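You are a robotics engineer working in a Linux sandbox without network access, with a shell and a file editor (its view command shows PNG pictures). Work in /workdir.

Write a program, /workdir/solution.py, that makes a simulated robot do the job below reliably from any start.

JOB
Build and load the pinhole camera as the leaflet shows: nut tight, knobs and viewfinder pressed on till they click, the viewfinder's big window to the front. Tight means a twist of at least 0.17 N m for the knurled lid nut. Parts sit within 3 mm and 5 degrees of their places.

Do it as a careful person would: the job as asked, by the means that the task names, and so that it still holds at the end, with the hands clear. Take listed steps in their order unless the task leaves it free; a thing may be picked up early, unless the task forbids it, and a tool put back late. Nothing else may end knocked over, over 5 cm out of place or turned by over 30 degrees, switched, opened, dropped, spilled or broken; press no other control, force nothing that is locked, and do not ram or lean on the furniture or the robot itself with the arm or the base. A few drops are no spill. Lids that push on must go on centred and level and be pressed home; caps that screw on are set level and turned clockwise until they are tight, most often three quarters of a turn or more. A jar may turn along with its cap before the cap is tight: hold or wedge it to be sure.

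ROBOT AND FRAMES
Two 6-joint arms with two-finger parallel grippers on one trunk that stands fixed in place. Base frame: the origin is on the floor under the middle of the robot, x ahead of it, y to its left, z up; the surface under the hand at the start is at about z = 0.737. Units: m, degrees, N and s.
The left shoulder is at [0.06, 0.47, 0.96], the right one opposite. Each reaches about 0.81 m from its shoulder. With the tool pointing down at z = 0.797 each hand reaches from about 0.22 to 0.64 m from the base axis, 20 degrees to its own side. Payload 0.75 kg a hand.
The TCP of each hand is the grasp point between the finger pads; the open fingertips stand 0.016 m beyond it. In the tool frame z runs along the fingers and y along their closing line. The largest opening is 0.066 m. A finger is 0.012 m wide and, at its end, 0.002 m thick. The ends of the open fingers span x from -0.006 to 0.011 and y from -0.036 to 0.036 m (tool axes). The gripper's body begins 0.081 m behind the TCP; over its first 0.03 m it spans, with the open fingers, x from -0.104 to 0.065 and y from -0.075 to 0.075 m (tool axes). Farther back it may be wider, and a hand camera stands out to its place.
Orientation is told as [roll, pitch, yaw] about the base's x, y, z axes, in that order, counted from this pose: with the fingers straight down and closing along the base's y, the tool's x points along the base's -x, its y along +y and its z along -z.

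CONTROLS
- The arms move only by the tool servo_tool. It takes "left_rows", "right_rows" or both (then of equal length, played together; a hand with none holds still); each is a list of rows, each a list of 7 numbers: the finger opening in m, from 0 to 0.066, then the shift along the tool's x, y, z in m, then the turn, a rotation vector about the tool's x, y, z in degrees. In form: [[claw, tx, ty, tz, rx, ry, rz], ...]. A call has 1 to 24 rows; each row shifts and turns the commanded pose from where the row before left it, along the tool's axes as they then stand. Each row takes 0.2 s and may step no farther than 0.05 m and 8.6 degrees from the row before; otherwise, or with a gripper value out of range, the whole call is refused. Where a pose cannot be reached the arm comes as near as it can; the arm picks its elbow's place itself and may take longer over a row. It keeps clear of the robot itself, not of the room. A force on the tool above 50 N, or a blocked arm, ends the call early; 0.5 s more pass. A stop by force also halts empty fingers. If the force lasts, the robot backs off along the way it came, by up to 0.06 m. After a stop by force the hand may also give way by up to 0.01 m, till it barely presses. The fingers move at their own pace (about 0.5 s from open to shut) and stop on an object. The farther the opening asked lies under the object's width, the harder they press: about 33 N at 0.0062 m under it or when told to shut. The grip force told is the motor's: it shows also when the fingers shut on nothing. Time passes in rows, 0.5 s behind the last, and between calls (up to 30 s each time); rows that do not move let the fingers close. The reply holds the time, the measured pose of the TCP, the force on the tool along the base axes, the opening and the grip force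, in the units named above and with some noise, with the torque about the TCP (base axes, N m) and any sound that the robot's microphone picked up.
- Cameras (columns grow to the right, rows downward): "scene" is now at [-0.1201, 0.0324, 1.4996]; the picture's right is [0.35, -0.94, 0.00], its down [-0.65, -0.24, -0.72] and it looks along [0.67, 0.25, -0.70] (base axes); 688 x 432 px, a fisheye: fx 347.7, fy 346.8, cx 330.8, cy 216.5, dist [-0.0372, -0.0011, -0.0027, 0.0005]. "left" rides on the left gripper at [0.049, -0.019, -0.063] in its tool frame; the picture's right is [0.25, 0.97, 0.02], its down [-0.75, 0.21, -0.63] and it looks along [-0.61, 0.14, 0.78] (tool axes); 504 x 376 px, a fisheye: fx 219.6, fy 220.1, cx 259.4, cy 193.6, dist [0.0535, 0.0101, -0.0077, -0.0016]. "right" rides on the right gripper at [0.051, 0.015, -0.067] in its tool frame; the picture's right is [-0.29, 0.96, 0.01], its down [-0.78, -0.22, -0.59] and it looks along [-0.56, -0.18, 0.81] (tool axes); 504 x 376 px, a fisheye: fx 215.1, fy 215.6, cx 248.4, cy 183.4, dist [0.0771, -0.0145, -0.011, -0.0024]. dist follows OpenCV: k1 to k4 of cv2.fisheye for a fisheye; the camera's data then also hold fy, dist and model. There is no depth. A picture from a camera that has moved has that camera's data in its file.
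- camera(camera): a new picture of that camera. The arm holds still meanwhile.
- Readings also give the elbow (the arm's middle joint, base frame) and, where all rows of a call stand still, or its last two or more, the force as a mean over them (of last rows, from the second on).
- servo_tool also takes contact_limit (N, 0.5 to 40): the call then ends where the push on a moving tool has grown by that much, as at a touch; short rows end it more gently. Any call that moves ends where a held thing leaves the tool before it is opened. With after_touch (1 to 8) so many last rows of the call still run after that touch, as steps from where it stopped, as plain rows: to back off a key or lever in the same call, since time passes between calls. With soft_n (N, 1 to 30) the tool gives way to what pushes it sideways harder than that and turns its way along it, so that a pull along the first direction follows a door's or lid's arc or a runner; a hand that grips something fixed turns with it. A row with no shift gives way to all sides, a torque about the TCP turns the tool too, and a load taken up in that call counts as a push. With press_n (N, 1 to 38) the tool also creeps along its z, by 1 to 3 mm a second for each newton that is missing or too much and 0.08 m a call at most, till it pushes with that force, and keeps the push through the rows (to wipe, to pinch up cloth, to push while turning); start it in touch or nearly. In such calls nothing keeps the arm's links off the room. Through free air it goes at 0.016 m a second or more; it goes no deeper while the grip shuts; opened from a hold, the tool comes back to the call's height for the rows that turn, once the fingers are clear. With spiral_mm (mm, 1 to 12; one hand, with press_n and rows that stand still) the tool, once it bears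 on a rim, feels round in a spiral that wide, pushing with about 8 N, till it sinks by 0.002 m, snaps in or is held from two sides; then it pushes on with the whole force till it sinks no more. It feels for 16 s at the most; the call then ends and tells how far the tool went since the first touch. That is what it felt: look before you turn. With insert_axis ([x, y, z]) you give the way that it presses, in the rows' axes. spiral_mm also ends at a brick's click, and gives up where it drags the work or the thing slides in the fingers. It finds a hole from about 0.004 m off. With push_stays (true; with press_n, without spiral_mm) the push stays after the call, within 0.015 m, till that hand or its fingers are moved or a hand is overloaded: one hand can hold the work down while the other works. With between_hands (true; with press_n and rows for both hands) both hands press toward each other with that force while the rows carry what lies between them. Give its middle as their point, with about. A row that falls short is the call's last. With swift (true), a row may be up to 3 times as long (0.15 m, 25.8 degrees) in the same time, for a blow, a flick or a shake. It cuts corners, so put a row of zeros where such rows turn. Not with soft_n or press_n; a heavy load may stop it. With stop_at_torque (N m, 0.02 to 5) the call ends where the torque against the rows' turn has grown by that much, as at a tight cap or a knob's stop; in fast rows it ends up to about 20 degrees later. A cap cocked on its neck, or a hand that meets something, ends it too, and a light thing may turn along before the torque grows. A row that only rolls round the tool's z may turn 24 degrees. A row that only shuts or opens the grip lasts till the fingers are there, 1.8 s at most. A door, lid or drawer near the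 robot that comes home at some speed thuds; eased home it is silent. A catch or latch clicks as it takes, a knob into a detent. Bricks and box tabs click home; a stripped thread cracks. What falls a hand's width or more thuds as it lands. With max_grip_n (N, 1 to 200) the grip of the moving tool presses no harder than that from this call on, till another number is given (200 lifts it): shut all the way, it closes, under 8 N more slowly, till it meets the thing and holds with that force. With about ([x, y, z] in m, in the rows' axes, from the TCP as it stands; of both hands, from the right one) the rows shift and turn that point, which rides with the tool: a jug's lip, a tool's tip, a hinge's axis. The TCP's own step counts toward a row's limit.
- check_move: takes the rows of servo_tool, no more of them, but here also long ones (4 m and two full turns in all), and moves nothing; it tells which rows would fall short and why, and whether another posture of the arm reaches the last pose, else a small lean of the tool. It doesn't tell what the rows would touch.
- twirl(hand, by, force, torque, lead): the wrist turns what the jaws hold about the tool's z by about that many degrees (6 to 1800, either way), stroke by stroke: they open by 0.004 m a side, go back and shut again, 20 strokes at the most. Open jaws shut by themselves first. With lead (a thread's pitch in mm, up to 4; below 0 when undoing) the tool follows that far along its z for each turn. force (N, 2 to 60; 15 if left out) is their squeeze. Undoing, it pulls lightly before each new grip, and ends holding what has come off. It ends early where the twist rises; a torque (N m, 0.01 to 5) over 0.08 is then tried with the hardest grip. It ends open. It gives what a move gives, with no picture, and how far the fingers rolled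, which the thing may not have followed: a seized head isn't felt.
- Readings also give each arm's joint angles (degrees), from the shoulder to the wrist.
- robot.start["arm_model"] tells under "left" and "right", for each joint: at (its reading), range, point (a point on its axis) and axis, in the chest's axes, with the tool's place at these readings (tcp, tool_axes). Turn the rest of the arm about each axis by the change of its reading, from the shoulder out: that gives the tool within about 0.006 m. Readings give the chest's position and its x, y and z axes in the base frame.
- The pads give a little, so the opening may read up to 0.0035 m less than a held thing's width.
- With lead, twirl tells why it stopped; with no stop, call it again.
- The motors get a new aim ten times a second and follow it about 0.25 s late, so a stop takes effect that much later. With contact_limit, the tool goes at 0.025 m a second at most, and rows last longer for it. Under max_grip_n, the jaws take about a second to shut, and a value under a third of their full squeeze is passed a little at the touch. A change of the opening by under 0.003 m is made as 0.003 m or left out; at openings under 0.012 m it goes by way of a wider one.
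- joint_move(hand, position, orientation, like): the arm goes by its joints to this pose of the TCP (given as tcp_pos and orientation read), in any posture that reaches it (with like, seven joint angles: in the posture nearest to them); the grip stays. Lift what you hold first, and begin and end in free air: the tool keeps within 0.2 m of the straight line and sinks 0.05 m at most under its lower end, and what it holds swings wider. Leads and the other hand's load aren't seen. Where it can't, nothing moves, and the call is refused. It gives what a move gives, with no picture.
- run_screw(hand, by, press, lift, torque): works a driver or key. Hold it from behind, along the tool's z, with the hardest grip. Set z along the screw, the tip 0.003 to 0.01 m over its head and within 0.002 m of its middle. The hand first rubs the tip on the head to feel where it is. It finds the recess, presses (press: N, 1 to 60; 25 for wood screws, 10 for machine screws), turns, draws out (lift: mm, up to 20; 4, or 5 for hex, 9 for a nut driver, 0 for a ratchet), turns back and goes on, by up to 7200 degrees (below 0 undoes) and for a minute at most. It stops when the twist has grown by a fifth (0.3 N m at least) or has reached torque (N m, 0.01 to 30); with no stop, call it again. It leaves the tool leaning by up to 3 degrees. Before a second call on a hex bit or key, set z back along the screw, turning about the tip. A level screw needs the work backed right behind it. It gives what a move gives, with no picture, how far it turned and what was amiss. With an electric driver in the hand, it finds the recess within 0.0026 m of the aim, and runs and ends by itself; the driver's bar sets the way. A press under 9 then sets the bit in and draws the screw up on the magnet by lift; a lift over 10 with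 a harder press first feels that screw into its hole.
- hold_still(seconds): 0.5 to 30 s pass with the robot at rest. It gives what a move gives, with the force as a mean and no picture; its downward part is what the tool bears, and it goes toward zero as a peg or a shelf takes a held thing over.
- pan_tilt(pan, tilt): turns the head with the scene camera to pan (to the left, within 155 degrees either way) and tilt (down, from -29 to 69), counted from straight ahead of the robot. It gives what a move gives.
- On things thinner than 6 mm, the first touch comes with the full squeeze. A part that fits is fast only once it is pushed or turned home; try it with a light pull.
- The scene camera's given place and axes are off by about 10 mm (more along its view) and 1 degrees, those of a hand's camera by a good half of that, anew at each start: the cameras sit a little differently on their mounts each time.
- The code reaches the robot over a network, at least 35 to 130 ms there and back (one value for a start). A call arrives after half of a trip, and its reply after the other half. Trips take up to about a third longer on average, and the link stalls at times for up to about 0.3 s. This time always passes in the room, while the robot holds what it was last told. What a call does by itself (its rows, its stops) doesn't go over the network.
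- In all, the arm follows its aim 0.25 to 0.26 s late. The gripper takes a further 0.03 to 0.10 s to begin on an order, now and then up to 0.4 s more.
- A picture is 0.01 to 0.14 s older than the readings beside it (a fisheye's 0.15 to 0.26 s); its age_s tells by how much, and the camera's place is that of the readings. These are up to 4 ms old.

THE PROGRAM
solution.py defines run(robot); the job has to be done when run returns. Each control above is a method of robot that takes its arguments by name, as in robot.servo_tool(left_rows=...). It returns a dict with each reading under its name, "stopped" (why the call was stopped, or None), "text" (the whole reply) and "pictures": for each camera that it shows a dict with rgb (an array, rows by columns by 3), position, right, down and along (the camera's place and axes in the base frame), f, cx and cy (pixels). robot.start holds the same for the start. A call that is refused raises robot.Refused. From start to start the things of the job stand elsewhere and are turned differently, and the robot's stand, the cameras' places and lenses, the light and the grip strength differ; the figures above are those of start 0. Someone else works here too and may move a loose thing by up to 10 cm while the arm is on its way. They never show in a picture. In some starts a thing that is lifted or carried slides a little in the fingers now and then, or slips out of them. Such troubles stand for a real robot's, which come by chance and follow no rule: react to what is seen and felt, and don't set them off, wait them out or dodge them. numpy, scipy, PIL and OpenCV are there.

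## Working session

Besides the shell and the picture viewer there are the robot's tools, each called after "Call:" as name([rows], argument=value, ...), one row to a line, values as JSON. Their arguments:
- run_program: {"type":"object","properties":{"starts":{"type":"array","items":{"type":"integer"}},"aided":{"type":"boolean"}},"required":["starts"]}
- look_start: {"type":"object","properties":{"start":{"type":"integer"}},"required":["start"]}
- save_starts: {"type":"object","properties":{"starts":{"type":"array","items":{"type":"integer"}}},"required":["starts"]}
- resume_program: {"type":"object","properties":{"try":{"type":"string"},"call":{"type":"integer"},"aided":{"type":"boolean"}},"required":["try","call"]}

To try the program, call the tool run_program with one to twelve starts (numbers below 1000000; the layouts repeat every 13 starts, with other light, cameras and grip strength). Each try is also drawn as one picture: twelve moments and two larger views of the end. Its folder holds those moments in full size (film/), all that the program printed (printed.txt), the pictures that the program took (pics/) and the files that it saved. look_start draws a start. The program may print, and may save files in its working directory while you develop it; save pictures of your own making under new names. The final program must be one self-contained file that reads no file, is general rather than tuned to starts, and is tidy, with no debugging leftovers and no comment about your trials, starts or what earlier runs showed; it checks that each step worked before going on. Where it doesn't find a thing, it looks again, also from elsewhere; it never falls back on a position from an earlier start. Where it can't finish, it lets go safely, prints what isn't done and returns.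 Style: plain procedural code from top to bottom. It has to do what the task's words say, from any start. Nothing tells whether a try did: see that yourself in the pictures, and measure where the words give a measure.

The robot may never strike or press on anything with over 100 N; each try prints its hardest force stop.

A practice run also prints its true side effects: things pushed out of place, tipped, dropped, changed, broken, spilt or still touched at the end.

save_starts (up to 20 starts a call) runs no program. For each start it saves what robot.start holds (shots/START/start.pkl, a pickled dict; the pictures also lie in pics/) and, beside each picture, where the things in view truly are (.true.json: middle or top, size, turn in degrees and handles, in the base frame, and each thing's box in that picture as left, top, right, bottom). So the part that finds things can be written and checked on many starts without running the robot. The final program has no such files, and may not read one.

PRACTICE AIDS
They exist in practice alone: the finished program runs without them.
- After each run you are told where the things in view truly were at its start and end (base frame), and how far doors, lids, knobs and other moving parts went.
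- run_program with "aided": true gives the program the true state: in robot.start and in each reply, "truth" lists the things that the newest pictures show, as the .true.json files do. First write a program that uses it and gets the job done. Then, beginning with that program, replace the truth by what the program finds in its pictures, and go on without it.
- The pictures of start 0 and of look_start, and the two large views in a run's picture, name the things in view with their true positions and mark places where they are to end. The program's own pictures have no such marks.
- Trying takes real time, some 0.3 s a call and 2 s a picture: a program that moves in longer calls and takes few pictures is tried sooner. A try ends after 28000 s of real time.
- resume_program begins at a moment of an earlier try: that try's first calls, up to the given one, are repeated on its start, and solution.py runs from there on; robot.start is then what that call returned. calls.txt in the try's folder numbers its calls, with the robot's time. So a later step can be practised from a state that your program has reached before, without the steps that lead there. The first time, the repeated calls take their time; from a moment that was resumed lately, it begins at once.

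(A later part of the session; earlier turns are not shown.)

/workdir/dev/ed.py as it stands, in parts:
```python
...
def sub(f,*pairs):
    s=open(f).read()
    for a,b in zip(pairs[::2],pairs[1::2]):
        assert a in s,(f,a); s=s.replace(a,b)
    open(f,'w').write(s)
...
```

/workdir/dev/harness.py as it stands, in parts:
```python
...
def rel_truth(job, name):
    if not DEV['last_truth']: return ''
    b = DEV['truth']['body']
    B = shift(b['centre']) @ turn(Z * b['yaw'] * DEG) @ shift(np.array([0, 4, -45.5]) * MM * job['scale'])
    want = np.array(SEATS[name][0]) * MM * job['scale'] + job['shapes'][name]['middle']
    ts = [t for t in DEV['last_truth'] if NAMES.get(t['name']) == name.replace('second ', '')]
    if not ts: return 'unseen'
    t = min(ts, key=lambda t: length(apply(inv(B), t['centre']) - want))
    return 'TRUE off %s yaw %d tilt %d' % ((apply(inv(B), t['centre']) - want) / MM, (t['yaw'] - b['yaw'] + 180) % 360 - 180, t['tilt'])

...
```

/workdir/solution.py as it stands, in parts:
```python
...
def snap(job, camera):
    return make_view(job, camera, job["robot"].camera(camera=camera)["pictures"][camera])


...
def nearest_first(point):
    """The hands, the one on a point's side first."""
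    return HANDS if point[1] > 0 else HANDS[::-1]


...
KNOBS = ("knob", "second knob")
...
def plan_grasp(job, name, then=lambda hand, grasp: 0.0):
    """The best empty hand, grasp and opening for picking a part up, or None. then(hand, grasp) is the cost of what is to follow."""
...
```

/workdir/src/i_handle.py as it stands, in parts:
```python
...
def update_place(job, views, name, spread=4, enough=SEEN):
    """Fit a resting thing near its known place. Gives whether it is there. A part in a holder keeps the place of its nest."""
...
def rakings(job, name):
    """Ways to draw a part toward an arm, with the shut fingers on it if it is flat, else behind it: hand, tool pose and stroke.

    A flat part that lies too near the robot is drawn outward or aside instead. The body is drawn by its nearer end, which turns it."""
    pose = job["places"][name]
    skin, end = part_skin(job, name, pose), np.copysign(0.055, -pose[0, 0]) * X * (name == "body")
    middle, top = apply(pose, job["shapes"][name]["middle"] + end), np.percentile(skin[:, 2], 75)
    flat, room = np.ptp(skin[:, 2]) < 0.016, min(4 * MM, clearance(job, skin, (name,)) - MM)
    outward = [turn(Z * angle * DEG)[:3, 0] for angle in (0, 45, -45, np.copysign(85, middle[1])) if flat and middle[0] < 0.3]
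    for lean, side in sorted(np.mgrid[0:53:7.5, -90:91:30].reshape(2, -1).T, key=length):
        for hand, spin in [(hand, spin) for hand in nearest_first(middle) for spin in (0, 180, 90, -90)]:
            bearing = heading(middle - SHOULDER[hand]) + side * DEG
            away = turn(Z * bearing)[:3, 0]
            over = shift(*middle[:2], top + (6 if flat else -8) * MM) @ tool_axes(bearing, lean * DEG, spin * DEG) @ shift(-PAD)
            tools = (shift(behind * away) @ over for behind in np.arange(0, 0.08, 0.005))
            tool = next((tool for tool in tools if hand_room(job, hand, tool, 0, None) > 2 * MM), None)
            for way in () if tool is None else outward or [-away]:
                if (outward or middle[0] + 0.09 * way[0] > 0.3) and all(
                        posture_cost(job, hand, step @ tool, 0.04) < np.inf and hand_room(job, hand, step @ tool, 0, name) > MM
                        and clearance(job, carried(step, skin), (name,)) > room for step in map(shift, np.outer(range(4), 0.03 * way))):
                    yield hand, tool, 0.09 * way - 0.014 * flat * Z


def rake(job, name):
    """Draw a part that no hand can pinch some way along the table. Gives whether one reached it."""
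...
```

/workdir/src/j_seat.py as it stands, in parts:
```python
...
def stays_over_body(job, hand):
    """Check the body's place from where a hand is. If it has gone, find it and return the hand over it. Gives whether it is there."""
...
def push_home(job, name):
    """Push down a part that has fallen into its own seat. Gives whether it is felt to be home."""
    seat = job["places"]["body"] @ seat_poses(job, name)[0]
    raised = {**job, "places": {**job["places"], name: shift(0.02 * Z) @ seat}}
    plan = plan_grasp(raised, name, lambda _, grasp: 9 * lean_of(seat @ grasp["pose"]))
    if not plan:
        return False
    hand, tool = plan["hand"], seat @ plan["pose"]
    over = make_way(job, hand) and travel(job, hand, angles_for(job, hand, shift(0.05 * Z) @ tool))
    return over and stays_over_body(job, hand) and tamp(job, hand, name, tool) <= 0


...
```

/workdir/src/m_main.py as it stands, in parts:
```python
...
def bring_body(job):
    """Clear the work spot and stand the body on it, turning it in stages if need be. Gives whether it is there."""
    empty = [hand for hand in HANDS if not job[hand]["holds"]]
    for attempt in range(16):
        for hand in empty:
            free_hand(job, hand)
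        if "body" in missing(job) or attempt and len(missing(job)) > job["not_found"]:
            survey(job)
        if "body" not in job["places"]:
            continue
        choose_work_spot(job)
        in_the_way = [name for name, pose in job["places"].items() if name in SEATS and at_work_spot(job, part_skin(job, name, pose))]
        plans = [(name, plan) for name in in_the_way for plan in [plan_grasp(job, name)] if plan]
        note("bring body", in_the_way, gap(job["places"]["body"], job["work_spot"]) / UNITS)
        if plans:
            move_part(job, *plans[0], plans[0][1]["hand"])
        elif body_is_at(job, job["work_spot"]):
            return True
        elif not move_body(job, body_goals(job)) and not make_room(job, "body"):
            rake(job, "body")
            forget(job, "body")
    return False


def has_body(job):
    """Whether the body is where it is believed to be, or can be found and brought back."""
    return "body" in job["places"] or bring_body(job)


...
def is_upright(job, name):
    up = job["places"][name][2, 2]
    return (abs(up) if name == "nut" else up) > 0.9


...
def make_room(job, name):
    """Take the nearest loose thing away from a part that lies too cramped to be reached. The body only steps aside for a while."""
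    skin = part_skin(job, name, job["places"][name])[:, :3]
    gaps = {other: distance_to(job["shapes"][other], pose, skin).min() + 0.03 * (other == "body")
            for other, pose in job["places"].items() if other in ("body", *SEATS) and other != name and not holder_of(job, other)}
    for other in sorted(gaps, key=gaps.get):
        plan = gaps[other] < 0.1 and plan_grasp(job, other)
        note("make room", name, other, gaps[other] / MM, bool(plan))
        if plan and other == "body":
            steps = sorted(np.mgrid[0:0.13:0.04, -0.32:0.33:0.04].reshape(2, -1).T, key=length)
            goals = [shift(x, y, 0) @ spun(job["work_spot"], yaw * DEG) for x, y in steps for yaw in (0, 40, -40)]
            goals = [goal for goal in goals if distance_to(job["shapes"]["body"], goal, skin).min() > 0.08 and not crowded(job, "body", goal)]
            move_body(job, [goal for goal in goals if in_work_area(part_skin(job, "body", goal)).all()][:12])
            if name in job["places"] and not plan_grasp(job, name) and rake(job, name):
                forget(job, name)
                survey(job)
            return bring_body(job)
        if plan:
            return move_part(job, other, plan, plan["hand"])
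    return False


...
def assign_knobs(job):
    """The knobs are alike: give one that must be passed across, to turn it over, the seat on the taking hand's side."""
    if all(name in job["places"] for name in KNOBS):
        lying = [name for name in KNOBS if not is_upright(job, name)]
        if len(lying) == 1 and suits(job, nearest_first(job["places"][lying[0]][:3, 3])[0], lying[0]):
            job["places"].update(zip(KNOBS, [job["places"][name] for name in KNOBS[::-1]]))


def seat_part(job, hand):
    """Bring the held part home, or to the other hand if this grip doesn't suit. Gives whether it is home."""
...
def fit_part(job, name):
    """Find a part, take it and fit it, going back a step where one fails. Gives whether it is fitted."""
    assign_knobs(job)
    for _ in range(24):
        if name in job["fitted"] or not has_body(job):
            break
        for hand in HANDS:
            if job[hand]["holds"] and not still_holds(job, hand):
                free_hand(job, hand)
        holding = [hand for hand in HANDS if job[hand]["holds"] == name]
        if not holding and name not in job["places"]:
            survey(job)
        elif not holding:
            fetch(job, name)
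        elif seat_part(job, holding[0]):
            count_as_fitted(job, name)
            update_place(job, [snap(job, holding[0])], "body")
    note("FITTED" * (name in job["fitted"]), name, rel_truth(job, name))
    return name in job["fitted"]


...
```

Call:
run_program(starts=[2,4,5,7,11,12], aided=true)

```text
start 2: the program ran to its end; ended at 417 s after 173 calls; force stops 0; side effects: none; picture: runs/048_start2/film.png
truly, at the start (base frame, m): pinhole camera body middle [0.434, -0.195, 0.797], turned -56.0 degrees; film roll middle [0.557, 0.422, 0.782], turned -116.0 degrees; empty spool middle [0.488, 0.138, 0.782], turned 10.0 degrees; frame mask middle [0.472, 0.257, 0.787], turned 89.0 degrees; pinhole plate middle [0.424, 0.257, 0.787], turned -91.0 degrees; shutter slide middle [0.376, 0.258, 0.789], turned -91.0 degrees; camera lid middle [0.661, -0.184, 0.756], turned -74.0 degrees; knurled lid nut middle [0.581, -0.075, 0.755], turned -113.0 degrees; winding knob middle [0.402, -0.042, 0.764], turned 165.0 degrees; winding knob middle [0.563, -0.215, 0.768], turned -94.0 degrees; viewfinder middle [0.554, 0.18, 0.76], turned 40.0 degrees; knob holder middle [0.557, -0.192, 0.758], turned -75.0 degrees; slide holder middle [0.426, 0.257, 0.757], turned -91.0 degrees
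truly, at the end (base frame, m): pinhole camera body middle [0.319, -0.003, 0.797], turned -74.0 degrees; film roll middle [0.557, 0.422, 0.782], turned -116.0 degrees; empty spool middle [0.488, 0.138, 0.782], turned 10.0 degrees; frame mask middle [0.472, 0.257, 0.787], turned 89.0 degrees; pinhole plate middle [0.424, 0.257, 0.787], turned -91.0 degrees; shutter slide middle [0.376, 0.258, 0.789], turned -91.0 degrees; camera lid middle [0.661, -0.184, 0.756], turned -74.0 degrees; knurled lid nut middle [0.581, -0.075, 0.755], turned -113.0 degrees; winding knob middle [0.338, -0.256, 0.764], turned 74.0 degrees; viewfinder middle [0.554, 0.18, 0.76], turned 40.0 degrees; slide holder middle [0.426, 0.257, 0.757], turned -91.0 degrees; knob holder middle [0.557, -0.192, 0.758], turned -75.0 degrees
Searching for the parts.

start 4: the program ran to its end; ended at 1935 s after 799 calls; force stops 0; side effects: none; picture: runs/048_start4/film.png
truly, at the start (base frame, m): pinhole camera body middle [0.552, 0.106, 0.792], turned -47.0 degrees; film roll middle [0.471, -0.213, 0.776], turned -53.0 degrees; empty spool middle [0.405, -0.029, 0.776], turned -118.0 degrees; frame mask middle [0.605, 0.432, 0.782], turned 113.0 degrees; pinhole plate middle [0.563, 0.414, 0.782], turned -67.0 degrees; shutter slide middle [0.523, 0.398, 0.784], turned 113.0 degrees; camera lid middle [0.329, 0.08, 0.751], turned -117.0 degrees; knurled lid nut middle [0.579, -0.029, 0.75], turned -20.0 degrees; winding knob middle [0.497, -0.149, 0.758], turned -138.0 degrees; winding knob middle [0.444, -0.16, 0.763], turned -132.0 degrees; viewfinder middle [0.459, 0.237, 0.755], turned 22.0 degrees; knob holder middle [0.442, -0.137, 0.753], turned -85.0 degrees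; slide holder middle [0.562, 0.414, 0.752], turned -67.0 degrees
truly, at the end (base frame, m): pinhole camera body middle [0.317, -0.004, 0.792], turned -77.0 degrees; film roll middle [0.314, 0.056, 0.783], turned -41.0 degrees; empty spool middle [0.34, -0.062, 0.783], turned -107.0 degrees; frame mask middle [0.331, 0.0, 0.784], turned 103.0 degrees; pinhole plate middle [0.299, -0.008, 0.784], turned -77.0 degrees; shutter slide middle [0.287, -0.011, 0.801], turned -77.0 degrees; camera lid middle [0.355, 0.188, 0.751], turned -58.0 degrees; knurled lid nut middle [0.579, -0.029, 0.75], turned -20.0 degrees; winding knob middle [0.497, -0.149, 0.758], turned -138.0 degrees; winding knob middle [0.444, -0.16, 0.763], turned -132.0 degrees; viewfinder middle [0.459, 0.237, 0.755], turned 22.0 degrees; knob holder middle [0.442, -0.137, 0.753], turned -85.0 degrees; camera leaflet middle [0.77, 0.062, 0.885], turned -72.0 degrees
Searching for the parts.
The left hand has lost the mask.
Searching for the mask.
The left hand has lost the mask.
Searching for the mask.
The right hand has lost the mask.
Searching for the mask.
The left hand has lost the plate.
Searching for the plate.
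The right hand has lost the film.
Searching for the film.
The right hand has lost the spool.
Searching for the spool.

start 5: the program ran to its end; ended at 2207 s after 912 calls; force stops 0; side effects: none; picture: runs/048_start5/film.png
truly, at the start (base frame, m): pinhole camera body middle [0.56, 0.027, 0.785], turned -1.0 degrees; film roll middle [0.657, 0.125, 0.771], turned 71.0 degrees; empty spool middle [0.416, 0.112, 0.771], turned -15.0 degrees; frame mask middle [0.572, 0.314, 0.776], turned -120.0 degrees; pinhole plate middle [0.536, 0.335, 0.776], turned -120.0 degrees; shutter slide middle [0.5, 0.356, 0.778], turned 60.0 degrees; camera lid middle [0.6, -0.241, 0.748], turned -105.0 degrees; knurled lid nut middle [0.548, -0.058, 0.747], turned 126.0 degrees; winding knob middle [0.468, -0.189, 0.758], turned 21.0 degrees; winding knob middle [0.485, -0.228, 0.758], turned -78.0 degrees; viewfinder middle [0.542, 0.122, 0.751], turned 15.0 degrees; knob holder middle [0.476, -0.209, 0.75], turned -67.0 degrees; slide holder middle [0.535, 0.336, 0.749], turned -120.0 degrees
truly, at the end (base frame, m): pinhole camera body middle [0.329, 0.006, 0.785], turned -75.0 degrees; film roll middle [0.324, 0.062, 0.777], turned 148.0 degrees; empty spool middle [0.352, -0.045, 0.777], turned -31.0 degrees; frame mask middle [0.341, 0.01, 0.778], turned 105.0 degrees; pinhole plate middle [0.312, 0.002, 0.778], turned 106.0 degrees; shutter slide middle [0.302, -0.002, 0.793], turned -75.0 degrees; camera lid middle [0.6, -0.241, 0.748], turned -105.0 degrees; knurled lid nut middle [0.548, -0.058, 0.747], turned 126.0 degrees; winding knob middle [0.468, -0.189, 0.758], turned 21.0 degrees; winding knob middle [0.485, -0.228, 0.758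], turned -78.0 degrees; viewfinder middle [0.542, 0.122, 0.751], turned 15.0 degrees; knob holder middle [0.476, -0.209, 0.75], turned -67.0 degrees; slide holder middle [0.535, 0.336, 0.749], turned -120.0 degrees
Searching for the parts.
Searching for the body.
Searching for the body.
Searching for the body.
The left hand has lost the mask.
Searching for the mask.
The left hand has lost the plate.
Searching for the plate.
The left hand has lost the film.
Searching for the film.
The left hand has lost the spool.
Searching for the spool.

start 7: the program ran to its end; ended at 2213 s after 930 calls; force stops 0; side effects: none; picture: runs/048_start7/film.png
truly, at the start (base frame, m): pinhole camera body middle [0.572, 0.003, 0.791], turned -166.0 degrees; film roll middle [0.487, -0.278, 0.775], turned 73.0 degrees; empty spool middle [0.665, 0.129, 0.775], turned -80.0 degrees; frame mask middle [0.546, 0.324, 0.781], turned 91.0 degrees; pinhole plate middle [0.498, 0.323, 0.781], turned -89.0 degrees; shutter slide middle [0.449, 0.322, 0.783], turned -89.0 degrees; camera lid middle [0.384, -0.082, 0.75], turned -163.0 degrees; knurled lid nut middle [0.56, -0.112, 0.749], turned -178.0 degrees; winding knob middle [0.55, -0.193, 0.762], turned 73.0 degrees; winding knob middle [0.561, -0.239, 0.762], turned 167.0 degrees; viewfinder middle [0.483, 0.234, 0.754], turned 164.0 degrees; slide holder middle [0.499, 0.323, 0.751], turned -89.0 degrees; knob holder middle [0.556, -0.216, 0.752], turned -76.0 degrees
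truly, at the end (base frame, m): pinhole camera body middle [0.316, 0.002, 0.791], turned -73.0 degrees; film roll middle [0.31, 0.065, 0.782], turned -9.0 degrees; empty spool middle [0.341, -0.053, 0.782], turned -96.0 degrees; frame mask middle [0.329, 0.006, 0.783], turned 107.0 degrees; pinhole plate middle [0.297, -0.003, 0.783], turned -73.0 degrees; shutter slide middle [0.286, -0.006, 0.8], turned -73.0 degrees; camera lid middle [0.383, -0.196, 0.75], turned -132.0 degrees; knurled lid nut middle [0.56, -0.112, 0.749], turned -178.0 degrees; winding knob middle [0.55, -0.193, 0.762], turned 73.0 degrees; winding knob middle [0.561, -0.239, 0.762], turned 167.0 degrees; viewfinder middle [0.483, 0.234, 0.754], turned 164.0 degrees; knob holder middle [0.556, -0.216, 0.752], turned -76.0 degrees; slide holder middle [0.502, 0.323, 0.751], turned -89.0 degrees
Searching for the parts.
Searching for the body.
Searching for the body.
The left hand has lost the mask.
Searching for the mask.
The left hand has lost the plate.
Searching for the plate.
The right hand has lost the film.
Searching for the film.
The left hand has lost the spool.
Searching for the spool.

start 11: the program ran to its end; ended at 548 s after 227 calls; force stops 0; side effects: none; picture: runs/048_start11/film.png
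truly, at the start (base frame, m): pinhole camera body middle [0.435, -0.299, 0.786], turned 92.0 degrees; film roll middle [0.381, 0.046, 0.771], turned -98.0 degrees; empty spool middle [0.517, -0.105, 0.771], turned -12.0 degrees; frame mask middle [0.559, 0.206, 0.776], turned 90.0 degrees; pinhole plate middle [0.513, 0.207, 0.776], turned -90.0 degrees; shutter slide middle [0.468, 0.207, 0.778], turned -92.0 degrees; camera lid middle [0.755, -0.321, 0.747], turned 21.0 degrees; knurled lid nut middle [0.664, -0.168, 0.746], turned -51.0 degrees; winding knob middle [0.528, -0.286, 0.754], turned -49.0 degrees; winding knob middle [0.509, -0.385, 0.758], turned 170.0 degrees; viewfinder middle [0.614, 0.104, 0.751], turned -10.0 degrees; slide holder middle [0.515, 0.207, 0.748], turned -90.0 degrees
truly, at the end (base frame, m): pinhole camera body middle [0.427, 0.0, 0.786], turned -90.0 degrees; film roll middle [0.39, 0.191, 0.771], turned -68.0 degrees; empty spool middle [0.517, -0.105, 0.771], turned -12.0 degrees; frame mask middle [0.559, 0.206, 0.776], turned 90.0 degrees; shutter slide middle [0.468, 0.207, 0.778], turned -92.0 degrees; camera lid middle [0.755, -0.321, 0.747], turned 21.0 degrees; knurled lid nut middle [0.664, -0.168, 0.746], turned -51.0 degrees; winding knob middle [0.528, -0.286, 0.754], turned -49.0 degrees; winding knob middle [0.509, -0.385, 0.758], turned 170.0 degrees; viewfinder middle [0.614, 0.104, 0.751], turned -10.0 degrees; slide holder middle [0.515, 0.207, 0.748], turned -90.0 degrees; knob holder middle [0.514, -0.364, 0.749], turned -102.0 degrees; camera leaflet middle [0.851, -0.007, 0.883], turned -81.0 degrees
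Searching for the parts.

start 12: the program ran to its end; ended at 2202 s after 937 calls; force stops 0; side effects: none; picture: runs/048_start12/film.png
truly, at the start (base frame, m): pinhole camera body middle [0.452, -0.083, 0.791], turned -7.0 degrees; film roll middle [0.625, -0.181, 0.776], turned 51.0 degrees; empty spool middle [0.557, 0.209, 0.776], turned 126.0 degrees; frame mask middle [0.454, 0.227, 0.781], turned 149.0 degrees; pinhole plate middle [0.431, 0.189, 0.781], turned -31.0 degrees; shutter slide middle [0.408, 0.151, 0.783], turned 149.0 degrees; camera lid middle [0.702, -0.287, 0.751], turned -67.0 degrees; knurled lid nut middle [0.636, -0.096, 0.75], turned -52.0 degrees; winding knob middle [0.568, -0.293, 0.763], turned 69.0 degrees; winding knob middle [0.602, -0.323, 0.763], turned -93.0 degrees; viewfinder middle [0.532, 0.096, 0.755], turned -166.0 degrees; slide holder middle [0.431, 0.188, 0.752], turned -31.0 degrees
truly, at the end (base frame, m): pinhole camera body middle [0.332, -0.003, 0.791], turned -75.0 degrees; film roll middle [0.328, 0.057, 0.782], turned 82.0 degrees; empty spool middle [0.357, -0.056, 0.782], turned 82.0 degrees; frame mask middle [0.346, 0.001, 0.783], turned 105.0 degrees; pinhole plate middle [0.315, -0.007, 0.783], turned -75.0 degrees; shutter slide middle [0.303, -0.011, 0.8], turned -75.0 degrees; camera lid middle [0.702, -0.287, 0.751], turned -67.0 degrees; knurled lid nut middle [0.636, -0.096, 0.75], turned -52.0 degrees; winding knob middle [0.568, -0.293, 0.763], turned 69.0 degrees; winding knob middle [0.602, -0.323, 0.763], turned -93.0 degrees; viewfinder middle [0.532, 0.096, 0.755], turned -166.0 degrees; slide holder middle [0.431, 0.188, 0.752], turned -32.0 degrees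; knob holder middle [0.585, -0.308, 0.753], turned -42.0 degrees
Searching for the parts.
The right hand has lost the body.
Searching for the body.
Searching for the body.
The left hand has lost the mask.
Searching for the mask.
The left hand has lost the plate.
Searching for the plate.
Searching for the slide holder, the plate, the shutter.
The right hand has lost the film.
Searching for the film.
The left hand has lost the spool.
Searching for the spool.
```

```bash
cd /workdir && for s in 2 11; do echo == $s; tail -14 runs/048_start$s/notes.txt | cut -c1-170; done; for s in 4 5 7 12; do echo == $s; ./n 048_$s | grep -E "INJECTED|DROPPED|FITTED|rake|make room|tamp" | cut -c1-70 | tr '\n' ';' | sed 's/TRUE off//g; s/yaw [-0-9]* tilt [0-9]*//g'; echo; done
```

```text
== 2
148   body right 0.893 1.06 1.06 746 [329.89   1.65] -74.8
151   body right 0.802 1.14 1.06 746 [329.65   1.27] -74.8
154   body right 0.729 1.19 1.06 746 [329.91   1.3 ] -74.7
154 bring body [] [ 0.09 -1.3   0.    0.    0.   -0.28]
154 move to [430.   0.] -90 58 ('right', 0.4, 15)
158   place body 0.882 1189 [-0.48  0.23  0.1 ] [0.14 0.16 0.05]
166   down -0.0204 [ 0.77 -0.72]
168   closed body 5.3 6.36 [ 0.57 -0.78 -0.29]
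168   drag [0. 0. 0.] 0.542
171   held body 0.75 431 [-0.28 -0.04 -0.03] [ 0.21 -0.39 -0.17]
172   REPLY servo_tool {'stopped in row 6 (right hand)': 'the held thing left the tool; the commanded pose is now the measured one'}
173   STRAINED right [0.39 0.07 0.03]
173 CRASH Traceback (most recent call last): | File "solution.py", line 3037, in run | main(Spy(robot)) | File "solution.py", line 2915, in main | if not fit_part(job, na
173 cpu 56
== 11
189   body right 0.784 0.579 1 741 [330.68   1.29] -75.2
189 bring body [] [-0.68 -1.29  0.    0.    0.    0.16]
189 move to [430.   0.] -90 58 ('right', 0.4, 15)
194   place body 0.867 1444 [ 0.1   0.1  -0.04] [ 0.05 -0.15  0.03]
198   down -0.907 [ 0.03 -0.41]
200   closed body 5.1 6.01 [1.01 0.38 0.05]
200   drag [0. 0. 0.] 0.543
203   held body 0.74 415 [ 1.93  0.09 -0.56] [ 0.74 -0.05  3.03]
215   place body 0.81 738 [ 0.6   0.02 -0.13] [ 0.05 -0.13  0.16]
223   down -0.965 [0.28 0.15]
227 INJECTED body
227   forget body None
227 CRASH Traceback (most recent call last): | File "solution.py", line 3037, in run | main(Spy(robot)) | File "solution.py", line 2915, in main | if not fit_part(job, na
227 cpu 58.2
== 4
288 INJECTED mask;372 tamp -3.07;374 DROPPED mask  [-0.7 -0.8 0] ;374 FITTED mask  [-0.7 -0.8 0] ;410 INJECTED plate;494 tamp -2.69;496 DROPPED plate  [-1.4 -0.6 0] ;496 FITTED plate  [-1.4 -0.6 0] ;557 tamp -2.6;560 FITTED shutter  [0.1 0 0] ;594 INJECTED film;676 tamp -2.96;678 DROPPED film  [0.4 0 0] ;678 FITTED film  [0.4 0 0] ;712 INJECTED spool;797 tamp -4.14;799 DROPPED spool  [2.1 -1.2 0] ;799 FITTED spool  [2.1 -1.2 0] ;
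== 5
319 INJECTED mask;408 tamp -2.54;410 DROPPED mask  [-0.8 -0.4 0.2] ;410 FITTED mask  [-0.8 -0.4 0.2] ;444 INJECTED plate;541 tamp -2.15;543 DROPPED plate  [-0.3 0.4 0.2] ;543 FITTED plate  [-0.3 0.4 0.2] ;617 tamp -2.12;620 FITTED shutter  [0.7 -0.1 -0.2] ;690 INJECTED film;780 tamp -1.85;782 DROPPED film  [-1.2 0 0.2] ;782 FITTED film  [-1.2 0 0.2] ;820 INJECTED spool;910 tamp -1.68;912 DROPPED spool  [1.1 -0.6 0.2] ;912 FITTED spool  [1.1 -0.6 0.2] ;
== 7
266 INJECTED body;342 INJECTED mask;430 tamp -2.12;432 DROPPED mask  [0.5 -1.1 0] ;432 FITTED mask  [0.5 -1.1 0] ;471 INJECTED plate;559 tamp -0.269;561 DROPPED plate  [0.2 0 0] ;561 FITTED plate  [0.2 0 0] ;625 tamp -1.96;628 FITTED shutter  [0.8 1 -0.1] ;709 INJECTED film;808 tamp -1.39;811 FITTED film  [-2 1.9 0.1] ;849 INJECTED spool;928 tamp -1.56;930 DROPPED spool  [-0.1 -2.9 0.1] ;930 FITTED spool  [-0.1 -2.9 0.1] ;
== 12
216 INJECTED body;328 INJECTED mask;412 DROPPED mask  [-3.7 -0.6 59.8] ;467 tamp -3.58;470 FITTED mask  [-0.2 0.6 -0.2] ;502 INJECTED plate;635 tamp -3.13;637 DROPPED plate  [-0.5 0.7 -0.2] ;637 FITTED plate  [-0.5 0.7 -0.2] ;701 tamp -3.11;704 FITTED shutter  [0.2 0 0.2] ;744 INJECTED film;820 tamp -3.24;822 DROPPED film  [-0.9 1.3 -0.2] ;822 FITTED film  [-0.9 1.3 -0.2] ;858 INJECTED spool;935 tamp -2.89;937 DROPPED spool  [-0.4 0.1 -0.2] ;937 FITTED spool  [-0.4 0.1 -0.2] ;
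```

```bash
cd /workdir && for s in 2 11; do grep CRASH runs/048_start$s/notes.txt | tr '|' '\n' | tail -12 | cut -c1-150; echo; done; sed -n '/^def set_down/,/^def /p' src/i_handle.py; sed -n '/^def put_aside/,/^def /p' src/i_handle.py
```

```text
 File "solution.py", line 2915, in main 
 if not fit_part(job, name): 
 File "solution.py", line 3085, in fit_part 
 return _fit_part(job, name) 
 File "solution.py", line 2890, in fit_part 
 assign_knobs(job) 
 File "solution.py", line 2867, in assign_knobs 
 if len(lying) == 1 and suits(job, nearest_first(job["places"][lying[0]][:3, 3])[0], lying[0]): 
 File "solution.py", line 2810, in suits 
 seat = apply(job["places"]["body"], np.array(SEATS[name][0]) * job["scale"] * MM) 
 KeyError: 'body' 
 

 File "solution.py", line 2915, in main 
 if not fit_part(job, name): 
 File "solution.py", line 3085, in fit_part 
 return _fit_part(job, name) 
 File "solution.py", line 2890, in fit_part 
 assign_knobs(job) 
 File "solution.py", line 2867, in assign_knobs 
 if len(lying) == 1 and suits(job, nearest_first(job["places"][lying[0]][:3, 3])[0], lying[0]): 
 File "solution.py", line 2810, in suits 
 seat = apply(job["places"]["body"], np.array(SEATS[name][0]) * job["scale"] * MM) 
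 KeyError: 'body' 
 

def set_down(job, hand, pose):
    """Stand the held thing on the table at a pose."""
    arm = job[hand]
    name, goal = arm["holds"], pose @ inv(arm["held"])
    above = angles_for(job, hand, shift(0.012 * Z) @ goal, 5 * DEG)
    if not travel(job, hand, above) or not still_holds(job, hand):
        return False
    settle(job, hand, shift(0.008 * Z) @ goal, PAD, 2 * MM, 0, 2 * MM, 3)
    glide(job, hand, shift(-3 * MM * Z) @ goal, 0.003, free=False)
    job["places"][name] = shift(gap(goal, tool_pose(job, hand))[:3] * (1, 1, 0)) @ pose
    let_go(job, hand)
    return True


def free_spots(job, hand, name, pose, grasp, wanted):
def put_aside(job, hand, toward):
    """Stand the held thing on a free place toward one arm, on the face it was resting on. Gives whether that worked."""
    arm = job[hand]
    spots = free_spots(job, hand, arm["holds"], arm["taken_from"], grasp_of(job, hand), (0.38, -0.2 * SIDE[toward]))
    return any(still_holds(job, hand) and set_down(job, hand, spot) for _, spot in zip(range(5), spots))


def free_hand(job, hand):
```

```bash
cd /workdir && cat > /tmp/e.py <<'EOF'
exec(open('dev/ed.py').read())
sub('src/m_main.py','''    if all(name in job["places"] for name in KNOBS):''','''    if all(name in job["places"] for name in ("body", *KNOBS)):''',
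'''            if name in job["places"] and not plan_grasp(job, name) and rake(job, name):''','''            if "body" in job["places"] and not plan_grasp(job, name) and rake(job, name):''',
'''and not make_room(job, "body"):
''','''and not make_room(job, "body") and not is_upright(job, "body"):
''','''        elif seat_part(job, holding[0]):''','''        elif seat_part(job, holding[0]) and has_body(job):''')
sub('src/j_seat.py','''return over and stays_over_body(job, hand) and tamp''','''return over and update_place(job, [snap(job, hand)], "body") and tamp''')
sub('src/i_handle.py','''for hand in nearest_first(middle) for spin in (0, 180, 90, -90)]''','''for hand in nearest_first(middle) if not job[hand]["holds"] for spin in (0, 180, 90, -90)]''')
EOF
python3 /tmp/e.py; python3 build.py && python3 dev/lint.py; cp solution.py /tmp/final_c.py; rm -rf /tmp/src_049; cp -r src /tmp/src_049; grep -nE "note\(|truth|DEV|open\(" solution.py | head
```

```text
2886 lines
unused {'run'} | long lines 0 | lines 2886
```

Call:
run_program(starts=[116,117,118,119,120,121,122,123])

```text
start 116: the program ran to its end; ended at 2189 s after 1109 calls; force stops 0; side effects: none; picture: runs/049_start116/film.png
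truly, at the start (base frame, m): pinhole camera body middle [0.452, -0.083, 0.791], turned -7.0 degrees; film roll middle [0.625, -0.181, 0.776], turned 51.0 degrees; empty spool middle [0.557, 0.209, 0.776], turned 126.0 degrees; frame mask middle [0.454, 0.227, 0.781], turned 149.0 degrees; pinhole plate middle [0.431, 0.189, 0.781], turned -31.0 degrees; shutter slide middle [0.408, 0.151, 0.783], turned 149.0 degrees; camera lid middle [0.702, -0.287, 0.751], turned -67.0 degrees; knurled lid nut middle [0.636, -0.096, 0.75], turned -52.0 degrees; winding knob middle [0.568, -0.293, 0.763], turned 69.0 degrees; winding knob middle [0.602, -0.323, 0.763], turned -93.0 degrees; viewfinder middle [0.532, 0.096, 0.755], turned -166.0 degrees; slide holder middle [0.431, 0.188, 0.752], turned -31.0 degrees; knob holder middle [0.585, -0.308, 0.753], turned -42.0 degrees
truly, at the end (base frame, m): pinhole camera body middle [0.322, 0.005, 0.791], turned -77.0 degrees; shutter slide middle [0.293, -0.001, 0.8], turned -77.0 degrees; camera lid middle [0.326, 0.006, 0.826], turned -77.0 degrees; knurled lid nut middle [0.323, 0.006, 0.833], turned -80.0 degrees; winding knob middle [0.319, 0.064, 0.827], turned 169.0 degrees; winding knob middle [0.345, -0.05, 0.827], turned -51.0 degrees; viewfinder middle [0.319, 0.035, 0.838], turned -77.0 degrees
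Searching for the parts.
The nut holds against a twist of 0.31 N m.
The camera is built and loaded.

start 117: the program ran to its end; ended at 2199 s after 1120 calls; force stops 0; side effects: none; picture: runs/049_start117/film.png
truly, at the start (base frame, m): pinhole camera body middle [0.385, 0.053, 0.786], turned 62.0 degrees; film roll middle [0.633, 0.232, 0.77], turned 52.0 degrees; empty spool middle [0.454, 0.02, 0.77], turned 8.0 degrees; frame mask middle [0.57, 0.324, 0.775], turned 119.0 degrees; pinhole plate middle [0.53, 0.303, 0.775], turned -61.0 degrees; shutter slide middle [0.485, 0.278, 0.778], turned -63.0 degrees; camera lid middle [0.697, -0.274, 0.745], turned -51.0 degrees; knurled lid nut middle [0.667, -0.105, 0.743], turned 87.0 degrees; winding knob middle [0.639, -0.122, 0.752], turned -46.0 degrees; winding knob middle [0.519, -0.338, 0.752], turned -71.0 degrees; viewfinder middle [0.562, 0.194, 0.748], turned -72.0 degrees
truly, at the end (base frame, m): pinhole camera body middle [0.326, 0.008, 0.786], turned -74.0 degrees; shutter slide middle [0.297, 0.0, 0.795], turned -74.0 degrees; camera lid middle [0.33, 0.01, 0.821], turned -74.0 degrees; knurled lid nut middle [0.327, 0.009, 0.829], turned -102.0 degrees; winding knob middle [0.32, 0.069, 0.822], turned 104.0 degrees; winding knob middle [0.352, -0.046, 0.822], turned -78.0 degrees; viewfinder middle [0.322, 0.04, 0.834], turned -74.0 degrees
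Searching for the parts.
The nut holds against a twist of 0.34 N m.
The camera is built and loaded.

start 118: the program ran to its end; ended at 1779 s after 939 calls; force stops 0; side effects: none; picture: runs/049_start118/film.png
truly, at the start (base frame, m): pinhole camera body middle [0.374, 0.069, 0.785], turned -111.0 degrees; film roll middle [0.61, 0.034, 0.771], turned -104.0 degrees; empty spool middle [0.424, -0.004, 0.771], turned 93.0 degrees; frame mask middle [0.632, 0.28, 0.776], turned 83.0 degrees; pinhole plate middle [0.586, 0.286, 0.776], turned -97.0 degrees; shutter slide middle [0.541, 0.292, 0.778], turned -95.0 degrees; camera lid middle [0.652, -0.403, 0.747], turned -11.0 degrees; knurled lid nut middle [0.498, -0.026, 0.746], turned 40.0 degrees; winding knob middle [0.577, -0.236, 0.758], turned 46.0 degrees; winding knob middle [0.569, -0.28, 0.758], turned 76.0 degrees; viewfinder middle [0.578, 0.203, 0.75], turned -105.0 degrees; slide holder middle [0.588, 0.286, 0.748], turned -97.0 degrees; knob holder middle [0.573, -0.258, 0.749], turned -100.0 degrees
truly, at the end (base frame, m): pinhole camera body middle [0.319, 0.005, 0.785], turned -75.0 degrees; shutter slide middle [0.292, -0.002, 0.794], turned -75.0 degrees; camera lid middle [0.323, 0.006, 0.819], turned -75.0 degrees; knurled lid nut middle [0.321, 0.005, 0.826], turned -114.0 degrees; winding knob middle [0.314, 0.062, 0.82], turned 26.0 degrees; winding knob middle [0.343, -0.046, 0.82], turned 102.0 degrees; viewfinder middle [0.316, 0.034, 0.83], turned -75.0 degrees
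Searching for the parts.
The nut holds against a twist of 0.26 N m.
The camera is built and loaded.

start 119: the program ran to its end; ended at 1946 s after 967 calls; force stops 0; side effects: none; picture: runs/049_start119/film.png
truly, at the start (base frame, m): pinhole camera body middle [0.434, -0.195, 0.797], turned -56.0 degrees; film roll middle [0.557, 0.422, 0.782], turned -116.0 degrees; empty spool middle [0.488, 0.138, 0.782], turned 10.0 degrees; frame mask middle [0.472, 0.257, 0.787], turned 89.0 degrees; pinhole plate middle [0.424, 0.257, 0.787], turned -91.0 degrees; shutter slide middle [0.376, 0.258, 0.789], turned -91.0 degrees; camera lid middle [0.661, -0.184, 0.756], turned -74.0 degrees; knurled lid nut middle [0.581, -0.075, 0.755], turned -113.0 degrees; winding knob middle [0.405, -0.043, 0.764], turned 166.0 degrees; winding knob middle [0.563, -0.215, 0.768], turned -94.0 degrees; viewfinder middle [0.554, 0.18, 0.76], turned 40.0 degrees; slide holder middle [0.426, 0.257, 0.757], turned -91.0 degrees; knob holder middle [0.557, -0.192, 0.758], turned -75.0 degrees
truly, at the end (base frame, m): pinhole camera body middle [0.336, 0.0, 0.797], turned -73.0 degrees; shutter slide middle [0.307, -0.009, 0.806], turned -72.0 degrees; camera lid middle [0.34, 0.002, 0.833], turned -72.0 degrees; knurled lid nut middle [0.338, 0.001, 0.84], turned -139.0 degrees; winding knob middle [0.328, 0.061, 0.834], turned -90.0 degrees; winding knob middle [0.364, -0.052, 0.834], turned -75.0 degrees; viewfinder middle [0.331, 0.031, 0.845], turned -72.0 degrees; slide holder middle [0.426, 0.257, 0.757], turned -91.0 degrees
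Searching for the parts.
The nut holds against a twist of 0.36 N m.
The camera is built and loaded.

start 120: the program ran to its end; ended at 1978 s after 1033 calls; force stops 0; side effects: none; picture: runs/049_start120/film.png
truly, at the start (base frame, m): pinhole camera body middle [0.583, 0.104, 0.795], turned 177.0 degrees; film roll middle [0.395, -0.006, 0.78], turned 176.0 degrees; empty spool middle [0.568, -0.056, 0.78], turned 156.0 degrees; frame mask middle [0.445, 0.289, 0.785], turned 93.0 degrees; pinhole plate middle [0.4, 0.286, 0.785], turned -87.0 degrees; shutter slide middle [0.354, 0.284, 0.787], turned -87.0 degrees; camera lid middle [0.381, -0.195, 0.756], turned -69.0 degrees; knurled lid nut middle [0.544, -0.017, 0.755], turned 89.0 degrees; winding knob middle [0.548, -0.222, 0.763], turned -129.0 degrees; winding knob middle [0.642, -0.202, 0.767], turned 179.0 degrees; viewfinder middle [0.523, 0.192, 0.76], turned -165.0 degrees; slide holder middle [0.401, 0.286, 0.757], turned -87.0 degrees
truly, at the end (base frame, m): pinhole camera body middle [0.318, 0.003, 0.795], turned -77.0 degrees; shutter slide middle [0.29, -0.004, 0.804], turned -77.0 degrees; camera lid middle [0.322, 0.003, 0.829], turned -77.0 degrees; knurled lid nut middle [0.32, 0.003, 0.836], turned -146.0 degrees; winding knob middle [0.315, 0.059, 0.83], turned 111.0 degrees; winding knob middle [0.341, -0.051, 0.83], turned -149.0 degrees; viewfinder middle [0.315, 0.032, 0.84], turned -76.0 degrees; slide holder middle [0.399, 0.287, 0.757], turned -87.0 degrees
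Searching for the parts.
The nut holds against a twist of 0.37 N m.
The camera is built and loaded.

start 121: the program ran to its end; ended at 2284 s after 1104 calls; force stops 0; side effects: none; picture: runs/049_start121/film.png
truly, at the start (base frame, m): pinhole camera body middle [0.552, 0.106, 0.792], turned -47.0 degrees; film roll middle [0.471, -0.213, 0.776], turned -53.0 degrees; empty spool middle [0.405, -0.029, 0.776], turned -118.0 degrees; frame mask middle [0.605, 0.432, 0.782], turned 113.0 degrees; pinhole plate middle [0.563, 0.414, 0.782], turned -67.0 degrees; shutter slide middle [0.523, 0.398, 0.784], turned 113.0 degrees; camera lid middle [0.329, 0.08, 0.751], turned -117.0 degrees; knurled lid nut middle [0.579, -0.029, 0.75], turned -20.0 degrees; winding knob middle [0.495, -0.149, 0.758], turned -141.0 degrees; winding knob middle [0.444, -0.16, 0.763], turned -132.0 degrees; viewfinder middle [0.459, 0.237, 0.755], turned 22.0 degrees; knob holder middle [0.442, -0.137, 0.753], turned -85.0 degrees
truly, at the end (base frame, m): pinhole camera body middle [0.312, 0.008, 0.792], turned -77.0 degrees; shutter slide middle [0.282, 0.001, 0.801], turned -77.0 degrees; camera lid middle [0.315, 0.009, 0.828], turned -77.0 degrees; knurled lid nut middle [0.313, 0.009, 0.835], turned 85.0 degrees; winding knob middle [0.308, 0.069, 0.829], turned -164.0 degrees; winding knob middle [0.335, -0.047, 0.829], turned -107.0 degrees; viewfinder middle [0.308, 0.04, 0.84], turned -77.0 degrees
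Searching for the parts.
The nut holds against a twist of 0.31 N m.
The camera is built and loaded.

start 122: the program ran to its end; ended at 1921 s after 947 calls; force stops 0; side effects: none; picture: runs/049_start122/film.png
truly, at the start (base frame, m): pinhole camera body middle [0.56, 0.027, 0.785], turned -1.0 degrees; film roll middle [0.657, 0.125, 0.771], turned 71.0 degrees; empty spool middle [0.416, 0.112, 0.771], turned -15.0 degrees; frame mask middle [0.572, 0.314, 0.776], turned -120.0 degrees; pinhole plate middle [0.536, 0.335, 0.776], turned -120.0 degrees; shutter slide middle [0.5, 0.356, 0.778], turned 60.0 degrees; camera lid middle [0.6, -0.241, 0.748], turned -105.0 degrees; knurled lid nut middle [0.548, -0.058, 0.747], turned 126.0 degrees; winding knob middle [0.468, -0.189, 0.758], turned 21.0 degrees; winding knob middle [0.485, -0.228, 0.758], turned -78.0 degrees; viewfinder middle [0.542, 0.122, 0.751], turned 15.0 degrees; knob holder middle [0.476, -0.209, 0.75], turned -67.0 degrees
truly, at the end (base frame, m): pinhole camera body middle [0.32, -0.002, 0.785], turned -76.0 degrees; shutter slide middle [0.294, -0.009, 0.793], turned -76.0 degrees; camera lid middle [0.325, -0.001, 0.817], turned -76.0 degrees; knurled lid nut middle [0.322, -0.001, 0.824], turned 171.0 degrees; winding knob middle [0.317, 0.053, 0.818], turned -34.0 degrees; winding knob middle [0.344, -0.052, 0.818], turned -53.0 degrees; viewfinder middle [0.318, 0.026, 0.828], turned -75.0 degrees
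Searching for the parts.
The nut holds against a twist of 0.29 N m.
The camera is built and loaded.

start 123: the program ran to its end; ended at 2250 s after 1151 calls; force stops 0; side effects: none; picture: runs/049_start123/film.png
truly, at the start (base frame, m): pinhole camera body middle [0.499, 0.166, 0.788], turned 109.0 degrees; film roll middle [0.732, 0.355, 0.773], turned -72.0 degrees; empty spool middle [0.722, -0.263, 0.773], turned -102.0 degrees; frame mask middle [0.5, 0.384, 0.778], turned 120.0 degrees; pinhole plate middle [0.461, 0.361, 0.778], turned -60.0 degrees; shutter slide middle [0.417, 0.336, 0.78], turned -60.0 degrees; camera lid middle [0.632, 0.118, 0.748], turned 114.0 degrees; knurled lid nut middle [0.463, -0.053, 0.747], turned 46.0 degrees; winding knob middle [0.538, -0.191, 0.759], turned 62.0 degrees; winding knob middle [0.561, -0.232, 0.759], turned 1.0 degrees; viewfinder middle [0.624, 0.285, 0.752], turned 36.0 degrees; knob holder middle [0.549, -0.212, 0.75], turned -61.0 degrees; slide holder middle [0.46, 0.361, 0.749], turned -60.0 degrees
truly, at the end (base frame, m): pinhole camera body middle [0.326, 0.001, 0.788], turned -79.0 degrees; shutter slide middle [0.297, -0.004, 0.797], turned -79.0 degrees; camera lid middle [0.33, 0.002, 0.823], turned -79.0 degrees; knurled lid nut middle [0.328, 0.002, 0.831], turned -84.0 degrees; winding knob middle [0.325, 0.061, 0.825], turned -2.0 degrees; winding knob middle [0.348, -0.054, 0.825], turned 30.0 degrees; viewfinder middle [0.324, 0.032, 0.836], turned -79.0 degrees; slide holder middle [0.458, 0.36, 0.749], turned -60.0 degrees
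Searching for the parts.
Searching for the spool.
The nut holds against a twist of 0.38 N m.
The camera is built and loaded.
```

```bash
cd /workdir && cmp solution.py /tmp/final_c.py && echo same && python3 dev/inside.py 049 && wc -l solution.py
```

```text
same
2886 solution.py
```

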